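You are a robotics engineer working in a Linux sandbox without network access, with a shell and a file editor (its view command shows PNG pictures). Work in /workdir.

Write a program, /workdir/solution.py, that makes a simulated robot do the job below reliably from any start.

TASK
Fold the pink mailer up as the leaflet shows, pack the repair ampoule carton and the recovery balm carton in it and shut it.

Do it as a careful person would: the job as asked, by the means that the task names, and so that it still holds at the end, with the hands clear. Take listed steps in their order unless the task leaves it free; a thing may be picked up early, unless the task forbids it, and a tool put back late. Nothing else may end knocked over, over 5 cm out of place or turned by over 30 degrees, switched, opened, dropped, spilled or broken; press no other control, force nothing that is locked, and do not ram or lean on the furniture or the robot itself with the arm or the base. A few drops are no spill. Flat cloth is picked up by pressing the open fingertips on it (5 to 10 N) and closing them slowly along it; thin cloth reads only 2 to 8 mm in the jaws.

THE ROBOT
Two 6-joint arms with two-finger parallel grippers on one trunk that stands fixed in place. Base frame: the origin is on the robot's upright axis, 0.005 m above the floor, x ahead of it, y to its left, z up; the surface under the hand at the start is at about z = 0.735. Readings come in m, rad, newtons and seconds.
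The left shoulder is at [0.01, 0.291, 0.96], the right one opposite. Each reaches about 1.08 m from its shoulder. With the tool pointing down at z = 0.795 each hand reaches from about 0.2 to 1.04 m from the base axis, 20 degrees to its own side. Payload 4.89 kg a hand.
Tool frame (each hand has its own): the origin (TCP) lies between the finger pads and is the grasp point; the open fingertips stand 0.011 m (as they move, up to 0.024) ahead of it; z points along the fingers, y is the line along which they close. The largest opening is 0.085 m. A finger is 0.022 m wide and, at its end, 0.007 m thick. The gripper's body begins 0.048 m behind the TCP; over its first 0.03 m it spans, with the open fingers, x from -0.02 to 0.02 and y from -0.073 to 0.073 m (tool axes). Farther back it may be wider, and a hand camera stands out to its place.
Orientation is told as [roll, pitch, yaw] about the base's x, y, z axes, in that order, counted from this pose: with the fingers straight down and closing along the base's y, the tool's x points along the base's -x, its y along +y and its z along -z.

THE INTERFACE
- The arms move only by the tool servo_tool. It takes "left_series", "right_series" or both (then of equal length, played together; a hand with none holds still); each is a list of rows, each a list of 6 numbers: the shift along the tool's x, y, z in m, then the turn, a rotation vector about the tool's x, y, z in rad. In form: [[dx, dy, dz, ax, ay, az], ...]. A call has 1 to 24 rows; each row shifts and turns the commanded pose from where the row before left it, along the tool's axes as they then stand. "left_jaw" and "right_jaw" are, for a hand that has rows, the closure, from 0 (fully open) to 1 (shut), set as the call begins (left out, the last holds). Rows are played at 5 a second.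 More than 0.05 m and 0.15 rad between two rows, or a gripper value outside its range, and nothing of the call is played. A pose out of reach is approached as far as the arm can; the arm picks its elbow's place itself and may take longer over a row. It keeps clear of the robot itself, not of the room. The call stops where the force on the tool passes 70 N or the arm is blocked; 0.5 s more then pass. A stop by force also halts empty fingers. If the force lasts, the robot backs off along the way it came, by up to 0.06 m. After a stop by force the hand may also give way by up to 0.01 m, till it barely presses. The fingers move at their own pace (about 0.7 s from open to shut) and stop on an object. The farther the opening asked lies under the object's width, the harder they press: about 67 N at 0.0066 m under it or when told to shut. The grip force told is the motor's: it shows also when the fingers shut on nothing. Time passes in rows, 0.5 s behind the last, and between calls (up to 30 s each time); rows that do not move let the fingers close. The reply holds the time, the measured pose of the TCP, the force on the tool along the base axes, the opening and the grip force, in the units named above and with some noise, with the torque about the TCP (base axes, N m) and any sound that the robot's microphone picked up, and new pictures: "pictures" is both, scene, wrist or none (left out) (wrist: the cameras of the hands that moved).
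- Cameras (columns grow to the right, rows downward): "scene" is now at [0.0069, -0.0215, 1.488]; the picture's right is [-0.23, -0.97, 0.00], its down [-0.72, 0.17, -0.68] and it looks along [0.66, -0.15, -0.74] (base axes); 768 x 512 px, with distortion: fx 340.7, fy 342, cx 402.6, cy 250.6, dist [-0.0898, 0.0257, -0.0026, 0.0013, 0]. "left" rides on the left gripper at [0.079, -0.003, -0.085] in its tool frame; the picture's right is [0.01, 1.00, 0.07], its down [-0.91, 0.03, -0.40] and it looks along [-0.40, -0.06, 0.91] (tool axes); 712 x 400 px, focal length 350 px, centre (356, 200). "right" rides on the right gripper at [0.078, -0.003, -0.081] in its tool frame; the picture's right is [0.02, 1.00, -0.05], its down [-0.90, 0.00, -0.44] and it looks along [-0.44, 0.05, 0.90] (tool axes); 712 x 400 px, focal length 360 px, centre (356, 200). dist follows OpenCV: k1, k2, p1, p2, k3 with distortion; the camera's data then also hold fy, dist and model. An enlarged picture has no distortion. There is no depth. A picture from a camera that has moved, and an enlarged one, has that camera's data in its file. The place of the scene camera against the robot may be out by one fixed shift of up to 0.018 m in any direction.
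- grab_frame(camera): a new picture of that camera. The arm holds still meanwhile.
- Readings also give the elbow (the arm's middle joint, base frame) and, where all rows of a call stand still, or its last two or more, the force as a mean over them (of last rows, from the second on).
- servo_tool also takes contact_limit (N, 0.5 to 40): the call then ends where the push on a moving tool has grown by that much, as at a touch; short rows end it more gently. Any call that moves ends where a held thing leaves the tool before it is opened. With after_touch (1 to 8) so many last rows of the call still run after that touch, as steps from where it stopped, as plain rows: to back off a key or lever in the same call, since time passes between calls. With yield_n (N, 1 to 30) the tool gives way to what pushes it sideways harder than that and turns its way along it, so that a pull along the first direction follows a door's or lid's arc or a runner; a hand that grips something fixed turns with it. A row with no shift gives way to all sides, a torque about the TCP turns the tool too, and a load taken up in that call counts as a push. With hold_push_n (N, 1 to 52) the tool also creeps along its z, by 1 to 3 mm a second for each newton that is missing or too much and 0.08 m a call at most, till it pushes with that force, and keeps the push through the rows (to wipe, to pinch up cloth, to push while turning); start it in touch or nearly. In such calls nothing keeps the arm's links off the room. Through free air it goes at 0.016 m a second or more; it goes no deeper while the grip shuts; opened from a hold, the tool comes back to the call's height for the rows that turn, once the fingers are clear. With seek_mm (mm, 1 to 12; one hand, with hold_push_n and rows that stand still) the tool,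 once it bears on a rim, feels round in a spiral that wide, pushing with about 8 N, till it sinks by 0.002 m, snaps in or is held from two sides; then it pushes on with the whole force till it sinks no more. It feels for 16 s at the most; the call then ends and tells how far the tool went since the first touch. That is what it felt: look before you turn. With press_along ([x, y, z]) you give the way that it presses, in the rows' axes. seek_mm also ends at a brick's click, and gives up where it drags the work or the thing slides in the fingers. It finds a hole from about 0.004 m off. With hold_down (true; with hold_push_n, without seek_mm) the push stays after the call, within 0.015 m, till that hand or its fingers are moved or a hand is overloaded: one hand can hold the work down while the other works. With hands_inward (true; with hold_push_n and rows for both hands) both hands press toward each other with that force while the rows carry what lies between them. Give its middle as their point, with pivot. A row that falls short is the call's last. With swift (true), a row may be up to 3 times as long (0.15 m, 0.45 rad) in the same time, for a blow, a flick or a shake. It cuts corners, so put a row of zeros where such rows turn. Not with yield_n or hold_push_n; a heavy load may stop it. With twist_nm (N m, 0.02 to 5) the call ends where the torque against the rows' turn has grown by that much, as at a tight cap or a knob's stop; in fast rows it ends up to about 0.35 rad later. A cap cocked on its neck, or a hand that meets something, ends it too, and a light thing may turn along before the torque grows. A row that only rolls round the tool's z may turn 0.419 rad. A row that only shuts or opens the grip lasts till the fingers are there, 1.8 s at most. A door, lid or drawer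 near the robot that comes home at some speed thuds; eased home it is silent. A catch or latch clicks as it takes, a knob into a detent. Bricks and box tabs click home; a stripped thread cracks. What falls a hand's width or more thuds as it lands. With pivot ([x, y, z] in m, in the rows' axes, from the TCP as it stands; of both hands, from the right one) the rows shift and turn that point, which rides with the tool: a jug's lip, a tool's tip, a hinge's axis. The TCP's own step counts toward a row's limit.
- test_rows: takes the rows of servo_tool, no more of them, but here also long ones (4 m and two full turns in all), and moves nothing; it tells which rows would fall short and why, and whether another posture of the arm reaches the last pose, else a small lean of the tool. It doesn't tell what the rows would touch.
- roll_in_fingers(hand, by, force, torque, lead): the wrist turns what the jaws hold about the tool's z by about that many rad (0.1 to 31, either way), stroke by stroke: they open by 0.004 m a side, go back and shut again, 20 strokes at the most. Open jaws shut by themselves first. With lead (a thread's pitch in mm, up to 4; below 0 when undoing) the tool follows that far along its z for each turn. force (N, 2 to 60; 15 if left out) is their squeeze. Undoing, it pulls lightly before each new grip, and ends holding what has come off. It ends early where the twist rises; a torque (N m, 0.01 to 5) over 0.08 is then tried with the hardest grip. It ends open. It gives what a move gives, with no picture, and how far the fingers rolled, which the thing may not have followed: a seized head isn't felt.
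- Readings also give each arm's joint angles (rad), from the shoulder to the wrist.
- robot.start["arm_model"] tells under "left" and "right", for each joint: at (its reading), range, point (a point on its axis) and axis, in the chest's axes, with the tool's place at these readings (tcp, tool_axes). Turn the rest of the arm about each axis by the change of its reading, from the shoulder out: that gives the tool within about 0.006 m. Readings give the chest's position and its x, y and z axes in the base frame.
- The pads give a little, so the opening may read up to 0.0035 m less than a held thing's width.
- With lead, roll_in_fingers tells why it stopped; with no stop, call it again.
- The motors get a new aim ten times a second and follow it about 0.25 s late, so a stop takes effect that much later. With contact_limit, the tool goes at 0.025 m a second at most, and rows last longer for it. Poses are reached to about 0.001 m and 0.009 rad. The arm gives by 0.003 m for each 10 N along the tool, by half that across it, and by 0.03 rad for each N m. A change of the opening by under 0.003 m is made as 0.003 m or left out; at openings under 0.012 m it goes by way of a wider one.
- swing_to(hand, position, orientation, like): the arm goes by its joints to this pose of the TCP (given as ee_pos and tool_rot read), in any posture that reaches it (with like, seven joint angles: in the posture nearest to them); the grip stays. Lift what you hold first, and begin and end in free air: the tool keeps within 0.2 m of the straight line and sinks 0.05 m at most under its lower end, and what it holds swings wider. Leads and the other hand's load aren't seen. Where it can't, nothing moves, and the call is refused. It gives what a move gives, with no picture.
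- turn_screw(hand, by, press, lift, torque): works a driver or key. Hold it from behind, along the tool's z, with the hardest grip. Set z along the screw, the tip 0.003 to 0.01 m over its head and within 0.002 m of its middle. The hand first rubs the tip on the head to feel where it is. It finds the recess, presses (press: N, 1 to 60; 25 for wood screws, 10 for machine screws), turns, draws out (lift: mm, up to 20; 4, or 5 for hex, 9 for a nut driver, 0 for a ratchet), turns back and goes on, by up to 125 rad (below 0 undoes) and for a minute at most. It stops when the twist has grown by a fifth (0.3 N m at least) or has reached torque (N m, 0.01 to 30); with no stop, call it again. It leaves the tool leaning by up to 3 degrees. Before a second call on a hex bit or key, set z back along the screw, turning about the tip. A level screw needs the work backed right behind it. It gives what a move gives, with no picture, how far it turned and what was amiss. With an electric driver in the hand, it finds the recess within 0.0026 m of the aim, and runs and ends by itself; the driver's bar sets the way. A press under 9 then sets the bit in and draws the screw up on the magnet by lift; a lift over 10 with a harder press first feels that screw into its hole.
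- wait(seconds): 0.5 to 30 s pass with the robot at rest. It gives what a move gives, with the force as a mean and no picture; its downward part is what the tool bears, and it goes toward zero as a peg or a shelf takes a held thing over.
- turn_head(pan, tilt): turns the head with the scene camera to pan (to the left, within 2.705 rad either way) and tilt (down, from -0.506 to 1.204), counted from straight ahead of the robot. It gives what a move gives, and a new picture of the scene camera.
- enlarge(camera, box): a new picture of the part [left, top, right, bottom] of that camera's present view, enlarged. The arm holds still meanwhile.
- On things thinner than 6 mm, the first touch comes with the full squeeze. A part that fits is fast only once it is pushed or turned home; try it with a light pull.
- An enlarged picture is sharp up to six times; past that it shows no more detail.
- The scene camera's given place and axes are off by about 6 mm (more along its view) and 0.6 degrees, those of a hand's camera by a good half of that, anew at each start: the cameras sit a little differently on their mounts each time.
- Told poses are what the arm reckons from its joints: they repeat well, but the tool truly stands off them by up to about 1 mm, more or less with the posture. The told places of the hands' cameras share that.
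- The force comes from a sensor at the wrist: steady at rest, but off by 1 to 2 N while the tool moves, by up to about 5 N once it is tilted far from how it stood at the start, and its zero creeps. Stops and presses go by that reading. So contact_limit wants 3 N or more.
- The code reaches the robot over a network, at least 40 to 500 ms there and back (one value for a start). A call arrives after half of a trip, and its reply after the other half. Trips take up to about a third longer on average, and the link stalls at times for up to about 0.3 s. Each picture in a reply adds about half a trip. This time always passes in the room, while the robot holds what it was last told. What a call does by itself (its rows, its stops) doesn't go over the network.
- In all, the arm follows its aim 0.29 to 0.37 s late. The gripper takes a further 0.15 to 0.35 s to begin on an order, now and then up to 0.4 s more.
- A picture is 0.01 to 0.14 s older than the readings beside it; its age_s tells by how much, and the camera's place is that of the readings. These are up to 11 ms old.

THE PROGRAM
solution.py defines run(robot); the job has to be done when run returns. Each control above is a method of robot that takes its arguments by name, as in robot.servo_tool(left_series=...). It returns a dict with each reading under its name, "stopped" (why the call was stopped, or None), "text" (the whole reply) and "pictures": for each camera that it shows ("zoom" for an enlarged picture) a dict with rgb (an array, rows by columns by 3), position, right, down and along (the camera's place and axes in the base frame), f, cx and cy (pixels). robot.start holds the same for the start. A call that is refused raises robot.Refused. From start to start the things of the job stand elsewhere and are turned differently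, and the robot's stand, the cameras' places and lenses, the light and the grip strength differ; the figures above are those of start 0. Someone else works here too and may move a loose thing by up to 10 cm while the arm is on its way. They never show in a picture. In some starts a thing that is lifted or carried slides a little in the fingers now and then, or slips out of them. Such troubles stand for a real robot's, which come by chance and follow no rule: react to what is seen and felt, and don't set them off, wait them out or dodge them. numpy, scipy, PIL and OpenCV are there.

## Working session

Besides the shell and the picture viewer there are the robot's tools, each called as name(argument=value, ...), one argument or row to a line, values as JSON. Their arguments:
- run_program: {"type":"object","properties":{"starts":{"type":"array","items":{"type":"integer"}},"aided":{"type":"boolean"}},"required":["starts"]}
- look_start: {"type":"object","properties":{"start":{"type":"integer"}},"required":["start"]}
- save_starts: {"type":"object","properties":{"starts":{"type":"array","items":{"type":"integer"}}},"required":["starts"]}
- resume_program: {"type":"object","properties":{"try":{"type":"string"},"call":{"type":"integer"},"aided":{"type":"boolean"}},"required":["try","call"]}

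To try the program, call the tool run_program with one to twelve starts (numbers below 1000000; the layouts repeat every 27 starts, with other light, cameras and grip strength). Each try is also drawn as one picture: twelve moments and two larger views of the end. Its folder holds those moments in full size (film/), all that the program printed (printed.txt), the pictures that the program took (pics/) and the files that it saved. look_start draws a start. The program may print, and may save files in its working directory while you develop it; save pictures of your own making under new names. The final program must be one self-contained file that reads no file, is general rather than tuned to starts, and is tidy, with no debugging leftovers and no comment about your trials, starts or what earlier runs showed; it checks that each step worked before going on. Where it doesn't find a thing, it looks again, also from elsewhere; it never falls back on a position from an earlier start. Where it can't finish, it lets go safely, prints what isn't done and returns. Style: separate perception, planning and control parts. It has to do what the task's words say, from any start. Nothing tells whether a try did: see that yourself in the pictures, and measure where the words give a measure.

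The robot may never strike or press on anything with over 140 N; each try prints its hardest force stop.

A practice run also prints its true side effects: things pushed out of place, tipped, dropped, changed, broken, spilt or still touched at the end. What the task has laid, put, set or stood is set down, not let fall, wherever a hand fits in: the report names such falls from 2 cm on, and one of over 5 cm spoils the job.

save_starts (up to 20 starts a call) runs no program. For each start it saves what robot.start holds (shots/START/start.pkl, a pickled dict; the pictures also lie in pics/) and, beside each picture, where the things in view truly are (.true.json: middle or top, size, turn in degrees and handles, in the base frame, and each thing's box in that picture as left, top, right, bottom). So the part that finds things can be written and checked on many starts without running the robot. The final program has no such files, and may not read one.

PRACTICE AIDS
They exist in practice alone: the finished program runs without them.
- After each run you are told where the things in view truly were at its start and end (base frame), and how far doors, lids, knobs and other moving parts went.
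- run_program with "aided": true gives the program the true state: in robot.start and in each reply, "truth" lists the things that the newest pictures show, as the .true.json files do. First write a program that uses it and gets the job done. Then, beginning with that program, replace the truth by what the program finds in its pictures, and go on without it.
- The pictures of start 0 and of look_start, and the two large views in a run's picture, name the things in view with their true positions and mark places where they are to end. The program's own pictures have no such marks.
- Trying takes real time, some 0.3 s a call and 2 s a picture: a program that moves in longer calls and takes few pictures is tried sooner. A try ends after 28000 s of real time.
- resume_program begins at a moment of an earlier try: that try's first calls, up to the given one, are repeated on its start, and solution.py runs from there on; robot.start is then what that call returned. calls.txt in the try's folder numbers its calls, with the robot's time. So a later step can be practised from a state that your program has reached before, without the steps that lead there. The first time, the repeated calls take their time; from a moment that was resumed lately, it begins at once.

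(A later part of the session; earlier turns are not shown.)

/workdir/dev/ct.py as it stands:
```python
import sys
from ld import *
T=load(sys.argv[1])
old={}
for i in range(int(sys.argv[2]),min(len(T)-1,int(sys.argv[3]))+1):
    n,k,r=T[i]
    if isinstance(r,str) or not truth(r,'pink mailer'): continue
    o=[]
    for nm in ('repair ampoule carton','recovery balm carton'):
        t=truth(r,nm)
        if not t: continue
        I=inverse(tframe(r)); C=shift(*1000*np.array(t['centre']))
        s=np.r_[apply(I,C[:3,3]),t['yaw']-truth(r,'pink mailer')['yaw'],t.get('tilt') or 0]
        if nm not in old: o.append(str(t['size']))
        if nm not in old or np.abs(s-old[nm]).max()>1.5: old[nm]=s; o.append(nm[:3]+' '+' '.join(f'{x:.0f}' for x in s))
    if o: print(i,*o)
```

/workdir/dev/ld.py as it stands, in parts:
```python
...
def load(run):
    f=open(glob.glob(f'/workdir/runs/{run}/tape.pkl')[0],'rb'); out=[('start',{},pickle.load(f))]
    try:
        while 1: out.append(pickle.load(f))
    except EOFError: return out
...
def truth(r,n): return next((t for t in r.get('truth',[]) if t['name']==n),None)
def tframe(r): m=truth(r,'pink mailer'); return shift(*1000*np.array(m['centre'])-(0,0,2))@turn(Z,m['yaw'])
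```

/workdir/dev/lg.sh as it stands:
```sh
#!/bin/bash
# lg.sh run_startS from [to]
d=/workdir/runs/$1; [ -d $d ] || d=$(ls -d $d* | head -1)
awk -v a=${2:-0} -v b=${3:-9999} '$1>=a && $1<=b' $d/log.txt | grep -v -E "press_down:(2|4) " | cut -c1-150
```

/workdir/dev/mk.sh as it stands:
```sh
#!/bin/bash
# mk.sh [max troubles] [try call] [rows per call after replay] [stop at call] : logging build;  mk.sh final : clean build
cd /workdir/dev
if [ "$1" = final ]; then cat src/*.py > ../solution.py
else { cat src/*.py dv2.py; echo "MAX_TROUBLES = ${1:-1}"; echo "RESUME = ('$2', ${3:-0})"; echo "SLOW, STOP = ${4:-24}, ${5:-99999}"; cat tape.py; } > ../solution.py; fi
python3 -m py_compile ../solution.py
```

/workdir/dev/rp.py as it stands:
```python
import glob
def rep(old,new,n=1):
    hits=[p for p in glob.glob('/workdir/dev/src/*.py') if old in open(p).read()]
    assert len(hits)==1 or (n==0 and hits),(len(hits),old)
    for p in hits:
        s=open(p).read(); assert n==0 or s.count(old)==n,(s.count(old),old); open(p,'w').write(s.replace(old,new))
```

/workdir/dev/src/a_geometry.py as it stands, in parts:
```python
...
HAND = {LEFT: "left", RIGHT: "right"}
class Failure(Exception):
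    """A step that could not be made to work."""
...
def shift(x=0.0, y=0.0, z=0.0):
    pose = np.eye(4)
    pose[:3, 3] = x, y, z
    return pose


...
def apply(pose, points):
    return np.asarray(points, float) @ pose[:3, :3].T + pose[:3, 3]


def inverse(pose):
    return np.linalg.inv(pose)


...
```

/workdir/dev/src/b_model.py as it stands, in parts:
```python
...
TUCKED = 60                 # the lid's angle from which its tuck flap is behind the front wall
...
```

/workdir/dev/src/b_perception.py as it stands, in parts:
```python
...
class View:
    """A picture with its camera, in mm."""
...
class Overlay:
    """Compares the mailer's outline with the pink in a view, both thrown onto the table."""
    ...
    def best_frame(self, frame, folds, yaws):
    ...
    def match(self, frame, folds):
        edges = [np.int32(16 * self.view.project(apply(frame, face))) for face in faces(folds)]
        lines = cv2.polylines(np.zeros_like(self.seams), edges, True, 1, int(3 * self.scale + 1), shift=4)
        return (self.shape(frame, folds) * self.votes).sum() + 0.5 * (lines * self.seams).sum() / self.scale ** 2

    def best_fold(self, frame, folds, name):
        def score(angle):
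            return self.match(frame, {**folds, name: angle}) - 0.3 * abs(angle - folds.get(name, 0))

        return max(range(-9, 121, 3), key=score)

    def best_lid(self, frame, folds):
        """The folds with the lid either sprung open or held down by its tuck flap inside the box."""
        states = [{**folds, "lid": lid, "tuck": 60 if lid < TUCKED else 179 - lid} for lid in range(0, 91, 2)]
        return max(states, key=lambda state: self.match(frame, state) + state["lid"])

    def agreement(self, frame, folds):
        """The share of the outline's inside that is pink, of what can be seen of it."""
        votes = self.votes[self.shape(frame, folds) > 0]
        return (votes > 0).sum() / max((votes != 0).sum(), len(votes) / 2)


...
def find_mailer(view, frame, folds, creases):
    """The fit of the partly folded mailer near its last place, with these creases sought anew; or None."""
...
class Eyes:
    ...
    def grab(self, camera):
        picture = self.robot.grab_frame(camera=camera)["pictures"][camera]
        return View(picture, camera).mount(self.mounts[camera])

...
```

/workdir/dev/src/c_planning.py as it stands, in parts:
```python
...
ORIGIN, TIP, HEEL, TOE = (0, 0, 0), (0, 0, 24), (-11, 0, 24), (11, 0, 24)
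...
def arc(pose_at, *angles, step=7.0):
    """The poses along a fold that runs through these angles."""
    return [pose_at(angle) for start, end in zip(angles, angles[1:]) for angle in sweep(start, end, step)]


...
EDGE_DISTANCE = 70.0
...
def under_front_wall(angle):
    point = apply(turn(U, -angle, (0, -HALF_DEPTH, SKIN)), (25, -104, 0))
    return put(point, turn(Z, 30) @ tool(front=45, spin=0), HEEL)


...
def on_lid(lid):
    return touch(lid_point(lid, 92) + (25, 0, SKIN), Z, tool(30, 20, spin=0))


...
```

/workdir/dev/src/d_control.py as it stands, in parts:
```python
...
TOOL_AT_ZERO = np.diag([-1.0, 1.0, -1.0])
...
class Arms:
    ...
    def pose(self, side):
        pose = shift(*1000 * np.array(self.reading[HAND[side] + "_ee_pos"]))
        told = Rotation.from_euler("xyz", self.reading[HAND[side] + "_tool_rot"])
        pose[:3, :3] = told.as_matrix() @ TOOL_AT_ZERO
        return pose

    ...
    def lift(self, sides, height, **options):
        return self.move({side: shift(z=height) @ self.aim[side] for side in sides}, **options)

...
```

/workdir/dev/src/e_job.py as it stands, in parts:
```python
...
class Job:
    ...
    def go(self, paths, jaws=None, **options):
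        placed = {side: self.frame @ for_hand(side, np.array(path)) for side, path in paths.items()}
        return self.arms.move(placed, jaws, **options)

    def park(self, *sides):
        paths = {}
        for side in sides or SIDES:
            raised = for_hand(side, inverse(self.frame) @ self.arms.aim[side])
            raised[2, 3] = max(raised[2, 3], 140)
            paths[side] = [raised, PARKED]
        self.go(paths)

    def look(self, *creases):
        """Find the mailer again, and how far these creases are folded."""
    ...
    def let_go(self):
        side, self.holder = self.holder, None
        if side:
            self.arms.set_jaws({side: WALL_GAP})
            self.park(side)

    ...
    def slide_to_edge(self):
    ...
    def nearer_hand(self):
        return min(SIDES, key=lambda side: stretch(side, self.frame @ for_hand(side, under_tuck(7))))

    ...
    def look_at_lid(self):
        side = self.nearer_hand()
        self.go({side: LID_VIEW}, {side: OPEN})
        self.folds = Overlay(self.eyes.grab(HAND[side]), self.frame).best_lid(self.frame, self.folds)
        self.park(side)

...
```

```bash
cd /workdir/dev; cat > /tmp/ed.py <<'EOF'
from rp import rep
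rep('''        """The folds with the lid either sprung open or held down by its tuck flap inside the box."""
        states = [{**folds, "lid": lid, "tuck": 60 if lid < TUCKED else 179 - lid} for lid in range(0, 91, 2)]
        return max(''', '''        states = [with_lid_at(folds, lid) for lid in range(0, 91, 2)]
        return max(''')
rep('''    return outlines

''', '''    return outlines


def with_lid_at(folds, lid):
    """The folds with the lid either sprung open or held down by its tuck flap inside the box."""
    return {**folds, "lid": lid, "tuck": 60 if lid < TUCKED else 179 - lid}

''')
rep('''    overlay, folds = Overlay(view, frame), dict(folds)
    for yaws in (range(-40, 41, 4), range(-4, 5, 2)):
        frame = overlay.best_frame(frame, folds, yaws)
        for name in creases:
            folds[name] = overlay.best_fold(frame, folds, name)
''', '''    overlay = Overlay(view, frame)
    states = [with_lid_at(folds, lid) for lid in (15, 35, 70, 90)] if folds.get("lid", 0) > 15 else [dict(folds)]
    frame, folds = max(((overlay.best_frame(frame, state, range(-40, 41, 4)), state) for state in states),
                       key=lambda found: overlay.match(*found))
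    for yaws in (range(-4, 5, 2), None):
        for name in creases:
            folds[name] = overlay.best_fold(frame, folds, name)
        frame = overlay.best_frame(frame, folds, yaws) if yaws else frame
''')
rep('''        self.go({side: arc(on_lid, 60, 96, step=3)}, contact_limit=force)
        short = self.arms.pose(side)[2, 3] - (self.frame @ on_lid(90))[2, 3]
        self.arms.lift([side], 15, step=3)
        self.park()
        self.look()
''', '''        if self.go({side: arc(on_lid, 60, 105, step=3)}, contact_limit=force):
            raise Failure("the fingers missed the lid")
        short = self.arms.pose(side)[2, 3] - (self.frame @ on_lid(90))[2, 3]
        self.arms.lift([side], 15, step=3)
        self.park()
        self.look()
''')
rep('''            self.let_go()
            self.look()
        side = self.nearer_hand()
        if self.folds.get("lid", 0) >= TUCKED:
            self.look_at_lid()
        if''', '''            self.let_go()
            self.look()
        else:
            self.look_at_lid()
        side = self.nearer_hand()
        if''')
rep('''        self.folds = Overlay(self.eyes.grab(HAND[side]), self.frame).best_lid(self.frame, self.folds)
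        self.park(side)
''', '''        overlay = Overlay(self.eyes.grab(HAND[side]), self.frame)
        self.folds = overlay.best_lid(self.frame, self.folds)
        self.park(side)
        if overlay.agreement(self.frame, self.folds) < 0.8:
            raise Failure("the box is not to be seen from the side")
''')
rep('''        lifter, below = -presser, under_front_wall(-24)
        if self.folds.get("front", 0) < 35:
''', '''        lifter = -presser
        if self.folds.get("front", 0) < 35:
            start = 8 if self.folds.get("front", 0) > 20 else -24
            below = under_front_wall(start)
            if start < 0 and apply(inverse(self.edge), self.frame[:3, 3])[1] > EDGE_DISTANCE + 8:
                self.slide_to_edge()
''')
rep("arc(under_front_wall, -24, 105, 40)", "arc(under_front_wall, start, 105, 40)")
EOF
PYTHONPATH=. python3 /tmp/ed.py && ./mk.sh 0; cat lk.py; cat > /tmp/t.py <<'EOF'
from ld import *
import time
for run in ('044_start1','044_start2','044_start3'):
    f=open(f'/workdir/runs/{run}/looks.pkl','rb'); L=[]
    try:
        while 1: L.append(pickle.load(f))
    except EOFError: pass
    T=load(run); tf=[tframe(r) for n,k,r in T if n=='enlarge' and truth(r,'pink mailer')][-1]
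    for d,fr,fo,cr in L:
        if fo.get('lid',0)>15:
            v=View.__new__(View); v.__dict__.update(d); v.rgb=np.float32(v.rgb); t=time.time()
            fit=find_mailer(v,fr,fo,cr)
            print(run, fo['lid'], None if not fit else ((inverse(fit.frame)@tf)[:2,3], fit.folds['lid'], fit.misfit), time.time()-t)
EOF
PYTHONPATH=. python3 /tmp/t.py
```

```text
from ld import *
NM={'front':'front wall','back':'back wall','lid':'lid','tuck':'tuck flap'}
for h in ('left','right'): NM.update({f'{h} front ear':f'{h} front ear',f'{h} back ear':f'{h} back ear',f'{h} wing':f'{h} lid wing',f'{h} outer':f'{h} outer wall',f'{h} top':f'{h} wall top',f'{h} inner':f'{h} inner wall'})
def zooms(run):
    T=load(run); vs=views(T[:14]); F=find_blank(vs[0]); F[2,3]=tframe(T[2][2])[2,3]-1
    m=fit_outline(vs[1:6],F,{},calibrate=True).mounts; A={}
    for i,(n,k,r) in enumerate(T):
        A.update({a:truth(r,'pink mailer '+b)['now'] for a,b in NM.items() if truth(r,'pink mailer '+b)})
        if truth(r,'pink mailer'): F=tframe(r)
        if n=='enlarge' and i>13: yield i,View(r['pictures']['zoom'],'scene').mount(m['scene']),F,dict(A)Traceback (most recent call last):
  File "/tmp/t.py", line 1, in <module>
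    from ld import *
  File "/workdir/dev/ld.py", line 2, in <module>
    exec(''.join(open(f).read() for f in sorted(glob.glob('/workdir/dev/src/*.py'))))
    ~~~~^^^^^^^^^^^^^^^^^^^^^^^^^^^^^^^^^^^^^^^^^^^^^^^^^^^^^^^^^^^^^^^^^^^^^^^^^^^^^
  File "<string>", line 6, in <module>
ModuleNotFoundError: No module named 'cv2'
```

```bash
cd /workdir/dev; echo $PYTHONPATH; cp /tmp/t.py t.py; python3 t.py
```

```text
044_start1 75 (array([0.25, 0.16]), np.float64(6.957630973539967), np.float64(0.5492838478144813)) 0.2679922580718994
044_start2 75 (array([ 0.52, -0.21]), np.float64(2.9044091194428994), np.float64(0.8196925705003562)) 0.27291321754455566
044_start3 75 (array([ 0.66, -0.07]), np.float64(70.43797790209256), np.float64(1.125714087899967)) 0.25816893577575684
```

run_program(
  starts=[1,2,11,4],
  aided=true,
)

```text
start 1: the program ran to its end; ended at 130 s after 56 calls; force stops 0; side effects: none; picture: runs/049_start1/film.png
truly, at the start (base frame, m): pink mailer middle [0.778, 0.111, 0.744], turned -73.0 degrees; repair ampoule carton middle [0.782, 0.454, 0.752], turned -56.0 degrees; pink mailer inside top [0.782, 0.112, 0.745], turned -73.0 degrees; recovery balm carton middle [0.91, -0.185, 0.752], turned -84.0 degrees; pink mailer left front ear middle [0.666, 0.193, 0.744], turned to -0.0 degrees (shut 90.0, open 0.0); pink mailer left inner wall middle [0.724, 0.294, 0.744], turned to 0.0 degrees (shut 90.0, open 0.0); pink mailer left wall top middle [0.734, 0.262, 0.744], turned to 0.0 degrees (shut 90.0, open 0.0); pink mailer left outer wall middle [0.744, 0.228, 0.744], turned to -0.0 degrees (shut 90.0, open 0.0); pink mailer front wall middle [0.697, 0.086, 0.744], turned to 0.0 degrees (shut 90.0, open 0.0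)
truly, at the end (base frame, m): pink mailer middle [0.711, 0.062, 0.744], turned -78.0 degrees; repair ampoule carton middle [0.782, 0.454, 0.752], turned -56.0 degrees; pink mailer inside top [0.715, 0.063, 0.745], turned -78.0 degrees; recovery balm carton middle [0.91, -0.185, 0.752], turned -84.0 degrees; pink mailer front wall middle [0.638, 0.046, 0.767], turned to 48.8 degrees (shut 90.0, open 0.0); pink mailer right front ear middle [0.663, -0.062, 0.767], turned to 0.6 degrees (shut 90.0, open 0.0); pink mailer right outer wall middle [0.738, -0.057, 0.744], turned to 0.1 degrees (shut 90.0, open 0.0); pink mailer back wall middle [0.778, 0.077, 0.772], turned to 62.1 degrees (shut 90.0, open 0.0); pink mailer right back ear middle [0.802, -0.032, 0.77], turned to 0.0 degrees (shut 90.0, open 0.0); pink mailer right wall top middle [0.745, -0.091, 0.744], turned to 0.1 degrees (shut 90.0, open 0.0); pink mailer lid middle [0.816, 0.085, 0.846], turned to 1.1 degrees (shut 90.0, open 0.0); pink mailer right lid wing middle [0.838, -0.015, 0.846], turned to 0.0 degrees (shut 90.0, open 0.0); pink mailer right inner wall middle [0.752, -0.125, 0.744], turned to -0.0 degrees (shut 90.0, open 0.0); pink mailer left front ear middle [0.615, 0.155, 0.766], turned to 0.0 degrees (shut 90.0, open 0.0); pink mailer left outer wall middle [0.685, 0.182, 0.744], turned to 0.0 degrees (shut 90.0, open 0.0); pink mailer left back ear middle [0.754, 0.185, 0.77], turned to 0.0 degrees (shut 90.0, open 0.0)
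truly, parts that move: pink mailer left front ear turns from 90 (shut) to 0 (open) degrees: -0 at the start, -0 to -0 on the way, 0 at the end; pink mailer left inner wall turns from 90 (shut) to 0 (open) degrees: 0 at the start, 0 to 0 on the way, -0 at the end; pink mailer left wall top turns from 90 (shut) to 0 (open) degrees: 0 at the start, 0 to 0.1 on the way, 0.1 at the end; pink mailer left outer wall turns from 90 (shut) to 0 (open) degrees: -0 at the start, -0.1 to -0 on the way, 0 at the end; pink mailer front wall turns from 90 (shut) to 0 (open) degrees: 0 at the start, -3.2 to 74.3 on the way, 48.8 at the end; pink mailer right wall top turns from 90 (shut) to 0 (open) degrees: 0 at the start, 0 to 0.1 on the way, 0.1 at the end; pink mailer right outer wall turns from 90 (shut) to 0 (open) degrees: -0 at the start, -0 to 0.1 on the way, 0.1 at the end; pink mailer right inner wall turns from 90 (shut) to 0 (open) degrees: 0 at the start, 0 to 0 on the way, -0 at the end
Trouble trying to raise the front wall: the fingers missed the front wall
at call 56

start 2: the program ran to its end; ended at 634 s after 304 calls; force stops 0; side effects: none; picture: runs/049_start2/film.png
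truly, at the start (base frame, m): pink mailer middle [0.715, -0.109, 0.75], turned -99.0 degrees; repair ampoule carton middle [0.79, 0.272, 0.758], turned -100.0 degrees; pink mailer inside top [0.719, -0.11, 0.752], turned -99.0 degrees; recovery balm carton middle [0.767, -0.42, 0.758], turned -106.0 degrees; pink mailer right inner wall middle [0.685, -0.298, 0.75], turned to 0.0 degrees (shut 90.0, open 0.0); pink mailer right wall top middle [0.69, -0.264, 0.75], turned to 0.0 degrees (shut 90.0, open 0.0); pink mailer right front ear middle [0.614, -0.206, 0.75], turned to -0.0 degrees (shut 90.0, open 0.0); pink mailer left front ear middle [0.649, 0.014, 0.75], turned to -0.0 degrees (shut 90.0, open 0.0); pink mailer left inner wall middle [0.745, 0.08, 0.75], turned to 0.0 degrees (shut 90.0, open 0.0); pink mailer right outer wall middle [0.696, -0.23, 0.75], turned to -0.0 degrees (shut 90.0, open 0.0); pink mailer left wall top middle [0.739, 0.047, 0.75], turned to 0.0 degrees (shut 90.0, open 0.0); pink mailer left outer wall middle [0.734, 0.012, 0.75], turned to -0.0 degrees (shut 90.0, open 0.0); pink mailer front wall middle [0.631, -0.096, 0.75], turned to 0.0 degrees (shut 90.0, open 0.0); pink mailer right back ear middle [0.781, -0.232, 0.75], turned to 0.0 degrees (shut 90.0, open 0.0); pink mailer left back ear middle [0.815, -0.012, 0.75], turned to 0.0 degrees (shut 90.0, open 0.0); blue plug middle [0.796, -0.555, 0.756], turned -77.0 degrees
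truly, at the end (base frame, m): pink mailer middle [0.655, -0.015, 0.75], turned -89.0 degrees; repair ampoule carton middle [0.664, 0.021, 0.761], turned -89.0 degrees; pink mailer inside top [0.659, -0.015, 0.752], turned -89.0 degrees; recovery balm carton middle [0.663, -0.048, 0.761], turned -90.0 degrees; pink mailer right lid wing middle [0.655, -0.092, 0.831], turned to 95.8 degrees (shut 90.0, open 0.0); pink mailer right wall top middle [0.658, -0.102, 0.814], turned to 82.7 degrees (shut 90.0, open 0.0); pink mailer left lid wing middle [0.651, 0.063, 0.831], turned to 94.1 degrees (shut 90.0, open 0.0); pink mailer left wall top middle [0.653, 0.073, 0.813], turned to 92.9 degrees (shut 90.0, open 0.0); pink mailer right front ear middle [0.628, -0.103, 0.78], turned to 89.5 degrees (shut 90.0, open 0.0); pink mailer right outer wall middle [0.658, -0.106, 0.782], turned to 89.6 degrees (shut 90.0, open 0.0); pink mailer right inner wall middle [0.657, -0.099, 0.783], turned to 96.6 degrees (shut 90.0, open 0.0); pink mailer left outer wall middle [0.653, 0.076, 0.782], turned to 89.6 degrees (shut 90.0, open 0.0); pink mailer left inner wall middle [0.653, 0.069, 0.782], turned to 86.4 degrees (shut 90.0, open 0.0); pink mailer tuck flap middle [0.603, -0.016, 0.877], turned to 53.8 degrees (shut 90.0, open 0.0); pink mailer lid middle [0.669, -0.014, 0.848], turned to 47.2 degrees (shut 90.0, open 0.0); pink mailer front wall middle [0.602, -0.016, 0.782], turned to 90.8 degrees (shut 90.0, open 0.0)
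truly, parts that move: pink mailer right inner wall turns from 90 (shut) to 0 (open) degrees: 0 at the start, 0 to 111.2 on the way, 96.6 at the end; pink mailer right wall top turns from 90 (shut) to 0 (open) degrees: 0 at the start, 0 to 98.6 on the way, 82.7 at the end; pink mailer right front ear turns from 90 (shut) to 0 (open) degrees: -0 at the start, -0 to 143.4 on the way, 89.5 at the end; pink mailer left front ear turns from 90 (shut) to 0 (open) degrees: -0 at the start, -0 to 144.2 on the way, 89.5 at the end; pink mailer left inner wall turns from 90 (shut) to 0 (open) degrees: 0 at the start, 0 to 109.1 on the way, 86.4 at the end; pink mailer right outer wall turns from 90 (shut) to 0 (open) degrees: -0 at the start, -0.1 to 93 on the way, 89.6 at the end; pink mailer left wall top turns from 90 (shut) to 0 (open) degrees: 0 at the start, 0 to 98.8 on the way, 92.9 at the end; pink mailer left outer wall turns from 90 (shut) to 0 (open) degrees: -0 at the start, -0 to 93.1 on the way, 89.6 at the end
Trouble trying to shut the lid: the lid crease stands at 46 degrees
at call 304

start 11: the program ran to its end; ended at 436 s after 189 calls; force stops 0; side effects: the hand isn't clear of care ampoules; picture: runs/049_start11/film.png
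truly, at the start (base frame, m): pink mailer middle [0.668, 0.162, 0.75], turned -51.0 degrees; repair ampoule carton middle [0.653, 0.434, 0.758], turned -43.0 degrees; pink mailer inside top [0.671, 0.165, 0.752], turned -51.0 degrees; recovery balm carton middle [0.777, -0.161, 0.758], turned -92.0 degrees; pink mailer left inner wall middle [0.547, 0.311, 0.75], turned to 0.0 degrees (shut 90.0, open 0.0); pink mailer right front ear middle [0.673, 0.023, 0.75], turned to -0.0 degrees (shut 90.0, open 0.0); pink mailer left wall top middle [0.568, 0.284, 0.75], turned to 0.0 degrees (shut 90.0, open 0.0); pink mailer left outer wall middle [0.59, 0.257, 0.75], turned to -0.0 degrees (shut 90.0, open 0.0); pink mailer right inner wall middle [0.788, 0.014, 0.75], turned to 0.0 degrees (shut 90.0, open 0.0); pink mailer right wall top middle [0.767, 0.04, 0.75], turned to 0.0 degrees (shut 90.0, open 0.0); pink mailer left front ear middle [0.532, 0.196, 0.75], turned to -0.0 degrees (shut 90.0, open 0.0); pink mailer left back ear middle [0.663, 0.302, 0.75], turned to 0.0 degrees (shut 90.0, open 0.0); pink mailer right outer wall middle [0.745, 0.067, 0.75], turned to -0.0 degrees (shut 90.0, open 0.0); pink mailer front wall middle [0.601, 0.109, 0.75], turned to 0.0 degrees (shut 90.0, open 0.0); pink mailer left lid wing middle [0.734, 0.349, 0.75], turned to 0.0 degrees (shut 90.0, open 0.0); pink mailer back wall middle [0.734, 0.216, 0.75], turned to -0.0 degrees (shut 90.0, open 0.0)
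truly, at the end (base frame, m): pink mailer middle [0.637, 0.106, 0.75], turned -87.0 degrees; repair ampoule carton middle [0.612, 0.48, 0.758], turned -58.0 degrees; pink mailer inside top [0.641, 0.106, 0.752], turned -87.0 degrees; recovery balm carton middle [0.777, -0.161, 0.758], turned -92.0 degrees; pink mailer left outer wall middle [0.633, 0.197, 0.782], turned to 89.6 degrees (shut 90.0, open 0.0); pink mailer left back ear middle [0.664, 0.195, 0.781], turned to 89.5 degrees (shut 90.0, open 0.0); pink mailer left wall top middle [0.633, 0.194, 0.813], turned to 93.6 degrees (shut 90.0, open 0.0); pink mailer left lid wing middle [0.689, 0.211, 0.866], turned to -0.5 degrees (shut 90.0, open 0.0); pink mailer left inner wall middle [0.634, 0.19, 0.782], turned to 85.7 degrees (shut 90.0, open 0.0); pink mailer right lid wing middle [0.699, 0.006, 0.866], turned to -1.4 degrees (shut 90.0, open 0.0); pink mailer right wall top middle [0.641, 0.018, 0.813], turned to 90.3 degrees (shut 90.0, open 0.0); pink mailer right front ear middle [0.611, 0.017, 0.781], turned to 89.5 degrees (shut 90.0, open 0.0); pink mailer right outer wall middle [0.641, 0.015, 0.782], turned to 89.6 degrees (shut 90.0, open 0.0); pink mailer right inner wall middle [0.641, 0.022, 0.782], turned to 89.1 degrees (shut 90.0, open 0.0); pink mailer back wall middle [0.692, 0.108, 0.782], turned to 89.3 degrees (shut 90.0, open 0.0); pink mailer front wall middle [0.583, 0.104, 0.781], turned to 89.2 degrees (shut 90.0, open 0.0)
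truly, parts that move: pink mailer left inner wall turns from 90 (shut) to 0 (open) degrees: 0 at the start, 0 to 109.6 on the way, 85.7 at the end; pink mailer right front ear turns from 90 (shut) to 0 (open) degrees: -0 at the start, -0 to 143.1 on the way, 89.5 at the end; pink mailer left wall top turns from 90 (shut) to 0 (open) degrees: 0 at the start, 0 to 98.3 on the way, 93.6 at the end; pink mailer left outer wall turns from 90 (shut) to 0 (open) degrees: -0 at the start, -0.1 to 92.7 on the way, 89.6 at the end; pink mailer right inner wall turns from 90 (shut) to 0 (open) degrees: 0 at the start, 0 to 111.5 on the way, 89.1 at the end; pink mailer right wall top turns from 90 (shut) to 0 (open) degrees: 0 at the start, 0 to 99.1 on the way, 90.3 at the end; pink mailer left front ear turns from 90 (shut) to 0 (open) degrees: -0 at the start, -0 to 145.2 on the way, 89.5 at the end; pink mailer left back ear turns from 90 (shut) to 0 (open) degrees: 0 at the start, 0 to 140.2 on the way, 89.5 at the end
Trouble trying to pack the repair ampoule carton: the fingers did not get round the repair ampoule carton
at call 189

start 4: the program ran to its end; ended at 414 s after 173 calls; force stops 1, the hardest at 72 N; side effects: care box front is still touched; care box right side is still touched; care box right inner is still touched; picture: runs/049_start4/film.png
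truly, at the start (base frame, m): pink mailer middle [0.746, 0.05, 0.739], turned -59.0 degrees; repair ampoule carton middle [0.75, 0.353, 0.747], turned -88.0 degrees; pink mailer inside top [0.75, 0.052, 0.741], turned -59.0 degrees; recovery balm carton middle [0.768, -0.346, 0.747], turned -55.0 degrees; pink mailer left inner wall middle [0.648, 0.215, 0.739], turned to 0.0 degrees (shut 90.0, open 0.0); pink mailer left wall top middle [0.666, 0.185, 0.739], turned to 0.0 degrees (shut 90.0, open 0.0); pink mailer left outer wall middle [0.684, 0.155, 0.739], turned to -0.0 degrees (shut 90.0, open 0.0); pink mailer left back ear middle [0.762, 0.189, 0.739], turned to 0.0 degrees (shut 90.0, open 0.0); pink mailer left lid wing middle [0.84, 0.225, 0.739], turned to 0.0 degrees (shut 90.0, open 0.0); pink mailer left front ear middle [0.617, 0.103, 0.739], turned to -0.0 degrees (shut 90.0, open 0.0); pink mailer right front ear middle [0.731, -0.089, 0.739], turned to -0.0 degrees (shut 90.0, open 0.0); pink mailer front wall middle [0.673, 0.006, 0.739], turned to 0.0 degrees (shut 90.0, open 0.0); pink mailer back wall middle [0.82, 0.094, 0.739], turned to -0.0 degrees (shut 90.0, open 0.0); pink mailer lid middle [0.892, 0.137, 0.739], turned to -0.0 degrees (shut 90.0, open 0.0); pink mailer right outer wall middle [0.809, -0.055, 0.739], turned to -0.0 degrees (shut 90.0, open 0.0); pink mailer right wall top middle [0.827, -0.085, 0.739], turned to 0.0 degrees (shut 90.0, open 0.0)
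truly, at the end (base frame, m): pink mailer middle [0.67, 0.001, 0.74], turned -89.0 degrees; repair ampoule carton middle [0.75, 0.353, 0.747], turned -88.0 degrees; pink mailer inside top [0.674, 0.001, 0.741], turned -89.0 degrees; recovery balm carton middle [0.768, -0.346, 0.747], turned -55.0 degrees; pink mailer right inner wall middle [0.672, -0.084, 0.773], turned to 100.4 degrees (shut 90.0, open 0.0); pink mailer right outer wall middle [0.672, -0.09, 0.771], turned to 90.0 degrees (shut 90.0, open 0.0); pink mailer right wall top middle [0.672, -0.087, 0.803], turned to 80.0 degrees (shut 90.0, open 0.0); pink mailer right front ear middle [0.641, -0.088, 0.77], turned to 89.5 degrees (shut 90.0, open 0.0); pink mailer right back ear middle [0.703, -0.086, 0.77], turned to 89.5 degrees (shut 90.0, open 0.0); pink mailer front wall middle [0.615, -0.001, 0.771], turned to 88.7 degrees (shut 90.0, open 0.0); pink mailer left front ear middle [0.637, 0.087, 0.77], turned to 89.5 degrees (shut 90.0, open 0.0); pink mailer left wall top middle [0.668, 0.088, 0.803], turned to 89.8 degrees (shut 90.0, open 0.0); pink mailer left inner wall middle [0.668, 0.084, 0.772], turned to 89.6 degrees (shut 90.0, open 0.0); pink mailer left outer wall middle [0.668, 0.091, 0.772], turned to 89.5 degrees (shut 90.0, open 0.0); pink mailer right lid wing middle [0.731, -0.101, 0.855], turned to -1.5 degrees (shut 90.0, open 0.0); pink mailer left back ear middle [0.699, 0.089, 0.77], turned to 89.5 degrees (shut 90.0, open 0.0)
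truly, parts that move: pink mailer left inner wall turns from 90 (shut) to 0 (open) degrees: 0 at the start, 0 to 109.9 on the way, 89.6 at the end; pink mailer left wall top turns from 90 (shut) to 0 (open) degrees: 0 at the start, 0 to 98.2 on the way, 89.8 at the end; pink mailer left outer wall turns from 90 (shut) to 0 (open) degrees: -0 at the start, -0.1 to 91.8 on the way, 89.5 at the end; pink mailer left back ear turns from 90 (shut) to 0 (open) degrees: 0 at the start, 0 to 139.4 on the way, 89.5 at the end; pink mailer left lid wing turns from 90 (shut) to 0 (open) degrees: 0 at the start, -0.1 to 9.1 on the way, -0.1 at the end; pink mailer left front ear turns from 90 (shut) to 0 (open) degrees: -0 at the start, -0 to 144.6 on the way, 89.5 at the end; pink mailer right front ear turns from 90 (shut) to 0 (open) degrees: -0 at the start, -0 to 144.4 on the way, 89.5 at the end; pink mailer front wall turns from 90 (shut) to 0 (open) degrees: 0 at the start, -3.2 to 90.4 on the way, 88.7 at the end
Trouble trying to lock the right inner wall: a move stopped in row 4 (right hand): the force on the tool passed its limit at 72 N (the readings are from after the stop); the commanded pose is now the measured one
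at call 173
```

```bash
cd /workdir/dev; ./lg.sh 049_start1 24 60; echo; ./lg.sh 049_start2 285 310; echo; ./lg.sh 049_start4 150 175
```

```text
24 se_back_wall:7 l0,2,4 w0 r0,-2,-1 w0  @0,0,1 y0.5 
25 se_back_wall:9 l0,2,4 w0 r0,-2,1 w0 FW=-3 @1,-3,21 y0.5 t17 
26 se_back_wall:10 l0,2,4 w0  @1,-3,21 y0.6 t17 
27 se_back_wall:11 r0,-2,-1 w0  @1,-2,17 y0.6 t14 
28 se_back_wall:12 r0,-3,-1 w0  @1,-3,17 y0.7 t13 
29 se_back_wall:13 r0,-2,4 w0 BW=6 FW=1 LWg=7 L=4 @1,-2,9 y0.3 t8 
32 press_down:14 r-1,-4,24 w0  @1,-2,1 y0.3 
33 press_down:14 r2,-2,30 w0  @1,-2,1 y0.3 
34 press_down:14 r-1,-1,30 w0  @1,-2,1 y0.3 
35 se_back_wall:16 l0,2,4 w0 r0,-1,31 w0 BW=103 @2,1,1 y0.0 
36 se_back_wall:16 l0,1,4 w0 r1,-1,31 w0 BW=92 @2,1,1 y-0.0 
37 se_back_wall:16 l1,2,4 w0 r0,-1,30 w0 BW=80 @2,1,1 y-0.0 
38 se_back_wall:16 l0,2,4 w0 r1,-1,31 w0 BW=62 @2,1,1 y-0.0 
39 se_back_wall:17 l0,2,4 w0 r0,-2,-1 w0  @2,-1,1 y-0.1 
40 park:6 l0,0,2 w0 r1,0,0 w0  @2,-1,1 y-0.1 
41 LOOK back:64 tuck:4  @0,0,1 y0.5
42 e_front_wall:9 l0,1,3 w0  @0,0,1 y0.5 
43 e_front_wall:10 l0,1,2 w0  @0,0,1 y0.5 
46 press_down:14 l-1,-1,31 w0  @2,1,1 y0.4 
47 press_down:14 l-1,1,37 w0  @2,1,1 y0.4 
48 e_front_wall:12 l-1,1,37 w0 r1,-3,-1 w0  @2,1,1 y0.5 
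49 e_front_wall:13 l0,1,37 w0 r0,-3,0 w0 FW=74 @2,1,1 y0.5 
50 e_front_wall:13 l-1,1,37 w0 r1,-1,-1 w0 FW=49 @2,1,1 y0.4 
51 e_front_wall:14 l0,1,2 w0  @1,0,1 y0.5 
52 park:6 l1,0,1 w0 r1,0,0 w0  @1,0,1 y0.5 
53 LOOK front:117  @0,1,1 y0.5
54 hold:8 r2,0,0 w30  @0,1,1 y0.5 
55 hold:9 r2,1,0 w30  @0,1,1 y0.5 
56 pinch:1 r2,0,0 w0  @0,1,1 y0.5 
56 TROUBLE the fingers missed the front wall

285 fold_wing:11 r0,-4,-2 w70  @1,-2,0 y-0.0 
286 park:6 r0,0,-1 w70  @1,-2,0 y0.2 
287 LOOK rwing:93  @0,-1,-1 y0.6
288 carry:2 l2,0,0 w3  @0,-1,0 y0.6 
289 let_go:3 l1,0,0 w30  @0,-1,-1 y0.6 
290 park:6 l0,1,0 w30  @1,0,-1 y-0.1 
291 LOOK rwing:89  @1,-2,-1 y0.7
292 lead_tuck_in:3 l1,-1,-1 w0 r-1,-1,-1 w42  @0,-2,-1 y0.5 
293 lead_tuck_in:6 l1,0,-1 w0  @0,-2,-1 y0.5 
294 lead_tuck_in:7 r-1,-4,4 w42 L=62 TF=118 @-1,0,-1 y0.5 
295 lead_tuck_in:7 r0,-1,2 w42 L=75 TF=101 @-1,-2,-1 y1.5 
296 lead_tuck_in:9 r0,-1,-2 w42 L=38 TF=68 @-2,-7,-1 y3.0 
297 press_lid:2 r-1,-2,1 w0 L=61 @8,5,-1 y7.7 
298 press_lid:3 r-1,-2,2 w0 L=86 TF=48 @8,4,-1 y7.7 !STOP row 12 (right hand): the force on the tool changed by as mu
299 press_lid:6 r-1,-2,0 w0 L=78 TF=53 @8,2,-1 y7.7 
300 park:6 l0,1,0 w0 r-1,0,-1 w0  @11,-6,-1 y6.7 
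301 LOOK lid:70 tuck:109  @1,-2,-1 y-0.2
302 look_at_lid:2 l1,-1,0 w85 L=47 @0,-2,-1 y0.2 
304 park:6 l0,1,0 w85  @1,-2,-1 y-0.2 
304 LOOK LID 46 true None
304 TROUBLE the lid crease stands at 46 degrees

150 k_inner_wall:32 r0,1,-1 w26 L=-2 RBE=83 @0,1,0 y1.2 
151 park:6 l0,0,0 w0 r-2,0,0 w26  @0,1,0 y1.2 
152 LOOK back:89 rwing:-2 lfrontear:89 lbackear:89 louter:88 ltop:90 linner:90  @1,-1,0 y0.5
153 hold:8 l-1,0,-1 w30  @1,-1,0 y0.3 
154 hold:9 l-1,-1,-1 w30  @1,-1,0 y0.5 
155 pinch:1 l-1,-1,0 w3 RFE=85 @1,1,1 y0.1 t1 
156 k_inner_wall:14 r1,1,-3 w0 RBE=87 ROW=62 @1,1,1 y0.1 
157 k_inner_wall:16 r1,1,-3 w48 RFE=88 ROW=72 @1,1,1 y0.2 
158 k_inner_wall:17 r-1,0,4 w48 RBE=89 RIW=15 ROW=89 RWT=98 @1,1,1 y0.2 
159 k_inner_wall:17 r-1,0,2 w48 RIW=44 @1,1,1 y0.1 
160 k_inner_wall:20 r2,1,1 w30 RIW=56 @1,1,1 y0.2 
161 k_inner_wall:20 r2,-3,16 w25 RIW=61 @0,1,1 y0.5 
162 k_inner_wall:20 r0,1,0 w21 RIW=86 RWT=82 @1,1,1 y0.1 !STOP row 3 (right hand): the held thing left the tool; the comma
163 k_inner_wall:20 l-1,1,1 w3 r-1,-1,-2 w21  @1,0,2 y0.5 
164 k_inner_wall:20 r2,1,-1 w13 RIW=109 RWT=70 @0,0,2 y0.1 t1 !STOP row 5 (right hand): the held thing left the tool; the comma
165 k_inner_wall:20 l-2,-1,0 w3 r1,1,0 w13  @0,0,2 y0.1 t1 
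166 k_inner_wall:20 r2,1,-2 w13  @0,1,3 y0.4 t1 
167 k_inner_wall:20 r-2,-1,1 w9  @1,1,2 y0.4 t1 
168 k_inner_wall:24 r-2,-1,8 w9  @1,0,1 y0.5 
169 k_inner_wall:24 r-2,-3,22 w9  @1,0,1 y0.5 
170 k_inner_wall:24 r0,-8,33 w9  @1,0,1 y0.5 
171 k_inner_wall:24 r2,-12,46 w9  @1,1,1 y0.5 
172 k_inner_wall:24 r3,-12,58 w9  @1,1,1 y0.7 
173 k_inner_wall:24 r0,-2,4 w10 RIW=100 RWT=80 @0,2,1 y0.8 !STOP row 4 (right hand): the force on the tool passed its limit  | heard: click, click
173 TROUBLE a move stopped in row 4 (right hand): the force on the tool passed its limit at 72 N (the readings are from after the stop); the commanded
```

```bash
cd /workdir/dev; grep -n -A32 "def inner_wall" f2.py | cut -c1-220; for r in 044_start1 044_start2 044_start3 049_start2 049_start11 049_start4; do echo $r; grep -B1 -E "k_inner_wall.*click" ../runs/$r/log.txt | cut -c1-110; done; python3 ct.py 049_start11 1 200; ./lg.sh 049_start11 178 200
```

```text
40:def inner_wall(d, W):
41-    w = 48; R = tool(0, spin=0); ball = (0, w/2+5, finger_reach(w)-5)
42-    up = lambda a: put((99+131*cos(a), 0, 131*sin(a)-24), R, ball)
43-    d.go({W: [shift(30,0,100)@up(30), shift(30)@up(30)]}, {W: w})
44-    d.go({W: [up(x) for x in sweep(29, 90)]}); d.show('up')
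45-    over = lambda f: put((90.7-7*sin(f/2)-34*sin(f)+8.5*cos(f), 0, 64.5+7*cos(f/2)+34*cos(f)+8.5*sin(f)), R, ball)
46-    pinch = lambda w, z, out=0: put((92.7, 0, z), tool(out, spin=0), (0,-w/2,finger_reach(w)))
47-    d.go({W: [*[over(x) for x in sweep(0, 110, 10)], shift(10)@pinch(w, 26)]}, step=7); d.show('down')
48-    for w, z, out in ((29, 24, 0), (26, 15, 0), (20, 15, 1), (14, 20, 2), (14, 22, -1), (7, 22, -1), (7,16,-1), (7,10,-1), (7,4,-1), (7,-2,-1), (7,15,-1)):
49-        d.go({W: pinch(w, z, out)}, {W: w}, step=2, rest=1); d.show(f'pinch{w}')
044_start1
131 k_inner_wall:20 l0,0,1 w20 r1,0,11 w28 BW=88 @0,1,1 y1.5 
132 k_inner_wall:20 l0,0,0 w15 LIW=99 RBE=92 @1,2,1 y1.2 !STOP row 5 (left hand): the held thing left the tool
--
154 k_inner_wall:20 l0,2,4 w3 r0,0,-1 w20  @1,0,1 y0.1 
155 k_inner_wall:20 r0,0,-1 w15 RIW=99 @0,0,1 y0.1 !STOP row 5 (right hand): the held thing left the tool; the
044_start2
137 k_inner_wall:24 l-2,-3,15 w9 r-1,0,7 w26 LWT=72 @-5,-1,-1 y-0.1 
138 k_inner_wall:24 l-3,-6,25 w10 r-1,0,7 w26 LIW=101 LWT=80 @-5,-1,-1 y-0.1 !heard: click, click
--
164 k_inner_wall:24 r3,-5,20 w9 RWT=74 @2,0,0 y0.4 
165 k_inner_wall:24 r5,-7,28 w10 RIW=100 RWT=81 @2,0,0 y0.4 !heard: click, click
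044_start3
133 k_inner_wall:24 l1,-2,22 w10 r0,1,8 w27  @-1,0,1 y1.0 
134 k_inner_wall:24 l0,-4,33 w10 r0,0,8 w27 LIW=100 LWT=80 @-1,0,1 y1.0 !heard: click, click
--
159 k_inner_wall:24 r3,-3,25 w9  @1,-1,1 y0.3 
160 k_inner_wall:24 r4,-5,34 w10 RIW=101 RWT=80 @0,0,1 y0.2 !heard: click, click
049_start2
136 k_inner_wall:24 l-2,-3,15 w9 r-1,0,7 w26 LWT=72 @-5,0,-1 y0.5 
137 k_inner_wall:24 l-3,-6,26 w10 r-1,0,7 w26 LIW=101 LWT=80 @-5,0,-1 y0.5 !heard: click, click
--
162 k_inner_wall:24 r6,-1,17 w9  @2,0,0 y0.2 
163 k_inner_wall:24 r7,-4,27 w10 RIW=101 RWT=80 @2,0,0 y0.3 !heard: click, click
049_start11
145 k_inner_wall:24 l-1,0,9 w10 r-3,0,9 w27 LWT=73 @-1,1,0 y0.5 
146 k_inner_wall:24 l2,0,15 w10 r-3,0,9 w27 LIW=100 LWT=80 @-1,1,0 y0.5 !heard: click, click
--
171 k_inner_wall:24 r3,-9,34 w9 RIW=108 @0,0,0 y0.4 
172 k_inner_wall:24 r4,-8,40 w9 RIW=99 RWT=81 @0,0,0 y0.4 !heard: click, click
049_start4
143 k_inner_wall:24 l0,-6,25 w9 r0,0,10 w27  @0,0,0 y0.2 
144 k_inner_wall:24 l0,-9,34 w10 r0,0,9 w27 LIW=100 LWT=80 @0,0,0 y0.2 !heard: click, click
--
172 k_inner_wall:24 r3,-12,58 w9  @1,1,1 y0.7 
173 k_inner_wall:24 r0,-2,4 w10 RIW=100 RWT=80 @0,2,1 y0.8 !STOP row 4 (right hand): the force on the tool pas
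1 [0.044, 0.087, 0.019] rep -221 160 10 8 0 [0.038, 0.091, 0.018] rec 320 -119 10 -41 0
24 rep -304 122 10 28 0 rec 299 45 10 -21 0
35 rep -315 111 10 32 0 rec 292 77 10 -17 0
40 rep -315 118 -16 32 0 rec 292 83 -16 -17 0
42 rep -315 114 -9 32 0 rec 292 80 -9 -17 0
43 rep -314 116 -9 32 0 rec 293 82 -9 -17 0
44 rep -315 108 2 33 0 rec 292 85 2 -16 0
46 rep -315 108 6 33 0 rec 292 85 6 -16 0
47 rep -316 110 10 33 0 rec 291 86 10 -16 0
49 rep -319 104 10 34 0 rec 289 91 10 -15 0
53 rep -318 106 10 34 0 rec 289 93 10 -15 0
71 rep -321 103 10 35 0 rec 287 100 10 -14 0
72 rep -318 109 10 34 0 rec 290 96 10 -15 0
74 rep -332 30 10 46 0 rec 266 143 10 -3 0
93 rep -331 28 9 46 0 rec 267 141 9 -3 0
94 rep -331 26 9 46 0 rec 266 139 9 -3 0
107 rep -332 26 -7 46 0 rec 265 139 -7 -3 0
109 rep -331 26 10 46 0 rec 266 139 10 -3 0
110 rep -331 19 10 47 0 rec 264 143 10 -2 0
111 rep -331 26 10 46 0 rec 266 139 10 -3 0
121 rep -328 25 -4 46 0 rec 269 138 -4 -3 0
123 rep -328 30 9 45 0 rec 271 134 9 -4 0
124 rep -329 25 9 46 0 rec 268 138 9 -3 0
130 rep -328 30 9 45 0 rec 271 134 9 -4 0
131 rep -328 24 10 46 0 rec 269 137 10 -3 0
133 rep -327 29 10 45 0 rec 272 133 10 -4 0
137 rep -327 24 10 46 0 rec 270 137 10 -3 0
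139 rep -326 28 10 45 0 rec 273 132 10 -4 0
141 rep -329 29 8 45 0 rec 270 132 8 -4 0
142 rep -328 28 6 45 0 rec 271 132 6 -4 0
144 rep -327 28 9 45 0 rec 272 132 9 -4 0
152 rep -326 33 10 44 0 rec 275 126 10 -5 0
157 rep -327 27 9 45 0 rec 272 131 9 -4 0
158 rep -327 33 10 44 0 rec 274 126 10 -5 0
161 rep -327 27 10 45 0 rec 272 131 10 -4 0
163 rep -327 33 10 44 0 rec 274 126 10 -5 0
166 rep -327 32 8 44 0 rec 274 125 8 -5 0
169 rep -327 32 10 44 0 rec 274 125 10 -5 0
188 rep -374 -5 10 29 0
178 let_go:3 l0,-2,3 w30  @1,-1,0 y-0.2 
179 park:6 l0,0,1 w30 BW=89 @1,-1,0 y-0.3 
180 park:6 l0,0,1 w30 r-1,1,0 w0  @1,-1,0 y0.4 
181 LOOK rfrontear:89 rbackear:89 router:87 rtop:90 rinner:90  @0,-1,0 y0.7
182 seek_carton:2 l0,0,1 w85 r-1,0,0 w85  @0,-1,0 y0.7 
185 park:6 r-1,0,0 w85  @0,-1,0 y0.7 
186 pick_up:5 l0,0,0 w85  @0,-1,0 y0.7 
188 pick_up:12 l0,0,0 w67  @0,-1,0 y0.7 
189 pick_up:13 l0,0,-1 w67  @0,-1,0 y0.7 !STOP row 5 (left hand): the force on the tool changed by as much
189 TROUBLE the fingers did not get round the repair ampoule carton
```

```bash
cd /workdir/dev; cat > t.py <<'EOF'
from ld import *
for run,a,b,h in (('049_start4',166,173,'right'),('049_start4',139,144,'left'),('049_start11',167,172,'right'),('049_start2',159,163,'right')):
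    T=load(run); print(run,h)
    for i in range(a,b+1):
        n,k,r=T[i]; g=lambda s:(truth(r,'pink mailer '+s) or {}).get('now',np.nan)
        F=tframe(r); P=shift(*1000*np.array(r[h+'_ee_pos'])); P[:3,:3]=Rotation.from_euler('xyz',r[h+'_tool_rot']).as_matrix()@TOOL_AT_ZERO
        L=inverse(F)@P
        print(i,g(h+' outer wall'),g(h+' wall top'),g(h+' inner wall'),'sum %.1f'%(g(h+' wall top')+g(h+' inner wall')),'FW',g('front wall'),'BW',g('back wall'),'w %.1f'%(1000*r[h+'_width']),'sq',r[h+'_grasp_force'],'F',(F[:3,:3].T@r[h+'_force']).round(),'tip',apply(L,TIP).round(1),'ax',np.degrees(L[:2,2]).round(1))
EOF
python3 t.py
```

```text
049_start4 right
166 90.0 69.5 108.7 sum 178.2 FW 89.7 BW nan w 12.9 sq 1.0 F [ 2.  1. -2.] tip [85.3 -1.  20.5] ax [0.8 0.2]
167 90.2 69.5 110.5 sum 180.0 FW 89.7 BW nan w 9.4 sq 39.9 F [-2. -1.  1.] tip [87.  -1.1 21.7] ax [ 0.6 -0.1]
168 90.3 69.5 110.6 sum 180.1 FW 89.4 BW nan w 9.4 sq 40.0 F [-2. -1.  8.] tip [87.7 -0.1 21.3] ax [ 0.3 -0.5]
169 90.3 69.6 110.5 sum 180.1 FW 89.1 BW nan w 9.4 sq 39.5 F [-2. -3. 22.] tip [87.7 -0.  21.2] ax [ 0.3 -0.5]
170 90.3 69.8 110.3 sum 180.1 FW 89.0 BW nan w 9.4 sq 40.4 F [-0. -8. 33.] tip [87.7  0.1 21.1] ax [ 0.4 -0.2]
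171 90.3 70.2 109.9 sum 180.1 FW 88.9 BW nan w 9.4 sq 39.7 F [  1. -12.  46.] tip [87.6 -0.6 21. ] ax [0.4 0.1]
172 90.3 71.2 108.9 sum 180.1 FW 88.8 BW nan w 9.4 sq 40.6 F [  3. -12.  58.] tip [87.4 -0.2 20.6] ax [0.4 0.2]
173 90.0 80.0 100.4 sum 180.4 FW 88.7 BW nan w 9.7 sq 40.6 F [-0. -2.  4.] tip [88.   0.1 19.7] ax [0.3 0.3]
049_start4 left
139 89.9 69.4 109.4 sum 178.8 FW nan BW nan w 15.2 sq 0.2 F [-0. -1. -0.] tip [-86.4   0.3  20.6] ax [2.1 0.1]
140 89.9 69.4 109.3 sum 178.7 FW nan BW nan w 15.2 sq 0.1 F [-0. -0. -1.] tip [-86.1   1.3  24.7] ax [-0.6 -0.1]
141 90.0 70.2 109.9 sum 180.1 FW nan BW nan w 9.7 sq 18.1 F [ 4. -0. -0.] tip [-87.3   0.3  22.9] ax [-0.3 -0.2]
142 90.0 70.4 109.7 sum 180.1 FW nan BW nan w 9.7 sq 18.2 F [ 1. -3. 12.] tip [-87.4   0.3  23.6] ax [-0.3 -0.2]
143 90.0 71.2 109.0 sum 180.2 FW nan BW nan w 9.4 sq 18.6 F [-0. -6. 25.] tip [-87.5   0.4  23.5] ax [-0.4 -0.1]
144 90.2 80.2 100.1 sum 180.3 FW nan BW nan w 9.7 sq 18.9 F [-1. -9. 34.] tip [-87.3   0.5  22.4] ax [-0.4 -0.1]
049_start11 right
167 90.2 69.3 106.2 sum 175.5 FW 90.2 BW nan w 12.8 sq 0.9 F [ 3.  0. -1.] tip [86.3 -1.2 23.3] ax [0.9 0.2]
168 90.3 68.5 111.5 sum 180.0 FW 89.9 BW nan w 9.2 sq 52.5 F [ 0. -1. -0.] tip [87.7 -1.2 23.5] ax [ 0.6 -0.1]
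169 90.2 68.6 111.5 sum 180.1 FW 89.2 BW nan w 9.2 sq 51.5 F [-1. -0. 10.] tip [88.  -0.8 23.2] ax [ 0.5 -0.6]
170 90.3 68.7 111.4 sum 180.1 FW 89.1 BW nan w 9.2 sq 51.9 F [ 1. -6. 23.] tip [87.9 -0.7 23.1] ax [ 0.6 -0.3]
171 90.3 72.5 107.7 sum 180.2 FW 89.0 BW nan w 9.2 sq 52.7 F [ 3. -9. 34.] tip [87.4 -0.2 22.7] ax [0.6 0.1]
172 90.3 81.3 99.2 sum 180.5 FW 88.9 BW nan w 9.2 sq 53.6 F [ 4. -8. 40.] tip [87.4  0.5 19.5] ax [0.6 0.5]
049_start2 right
159 90.4 69.3 105.9 sum 175.2 FW 89.4 BW nan w 14.7 sq 3.2 F [ 6.  2. -3.] tip [84.3  0.6 21. ] ax [1.2 0.4]
160 90.3 68.8 111.2 sum 180.0 FW 89.5 BW nan w 9.3 sq 21.8 F [6. 2. 0.] tip [87.3  0.1 21.2] ax [1.1 0.2]
161 90.4 69.1 110.9 sum 180.0 FW 89.5 BW nan w 9.3 sq 22.1 F [4. 2. 4.] tip [88.1  1.6 20. ] ax [0.8 0. ]
162 90.4 69.3 110.7 sum 180.0 FW 89.4 BW nan w 9.3 sq 21.8 F [ 6. -1. 17.] tip [87.9  0.3 19.6] ax [ 0.8 -0.1]
163 90.4 79.6 100.7 sum 180.3 FW 89.4 BW nan w 9.6 sq 22.1 F [ 7. -4. 27.] tip [87.9  0.2 18.8] ax [0.8 0.2]
```

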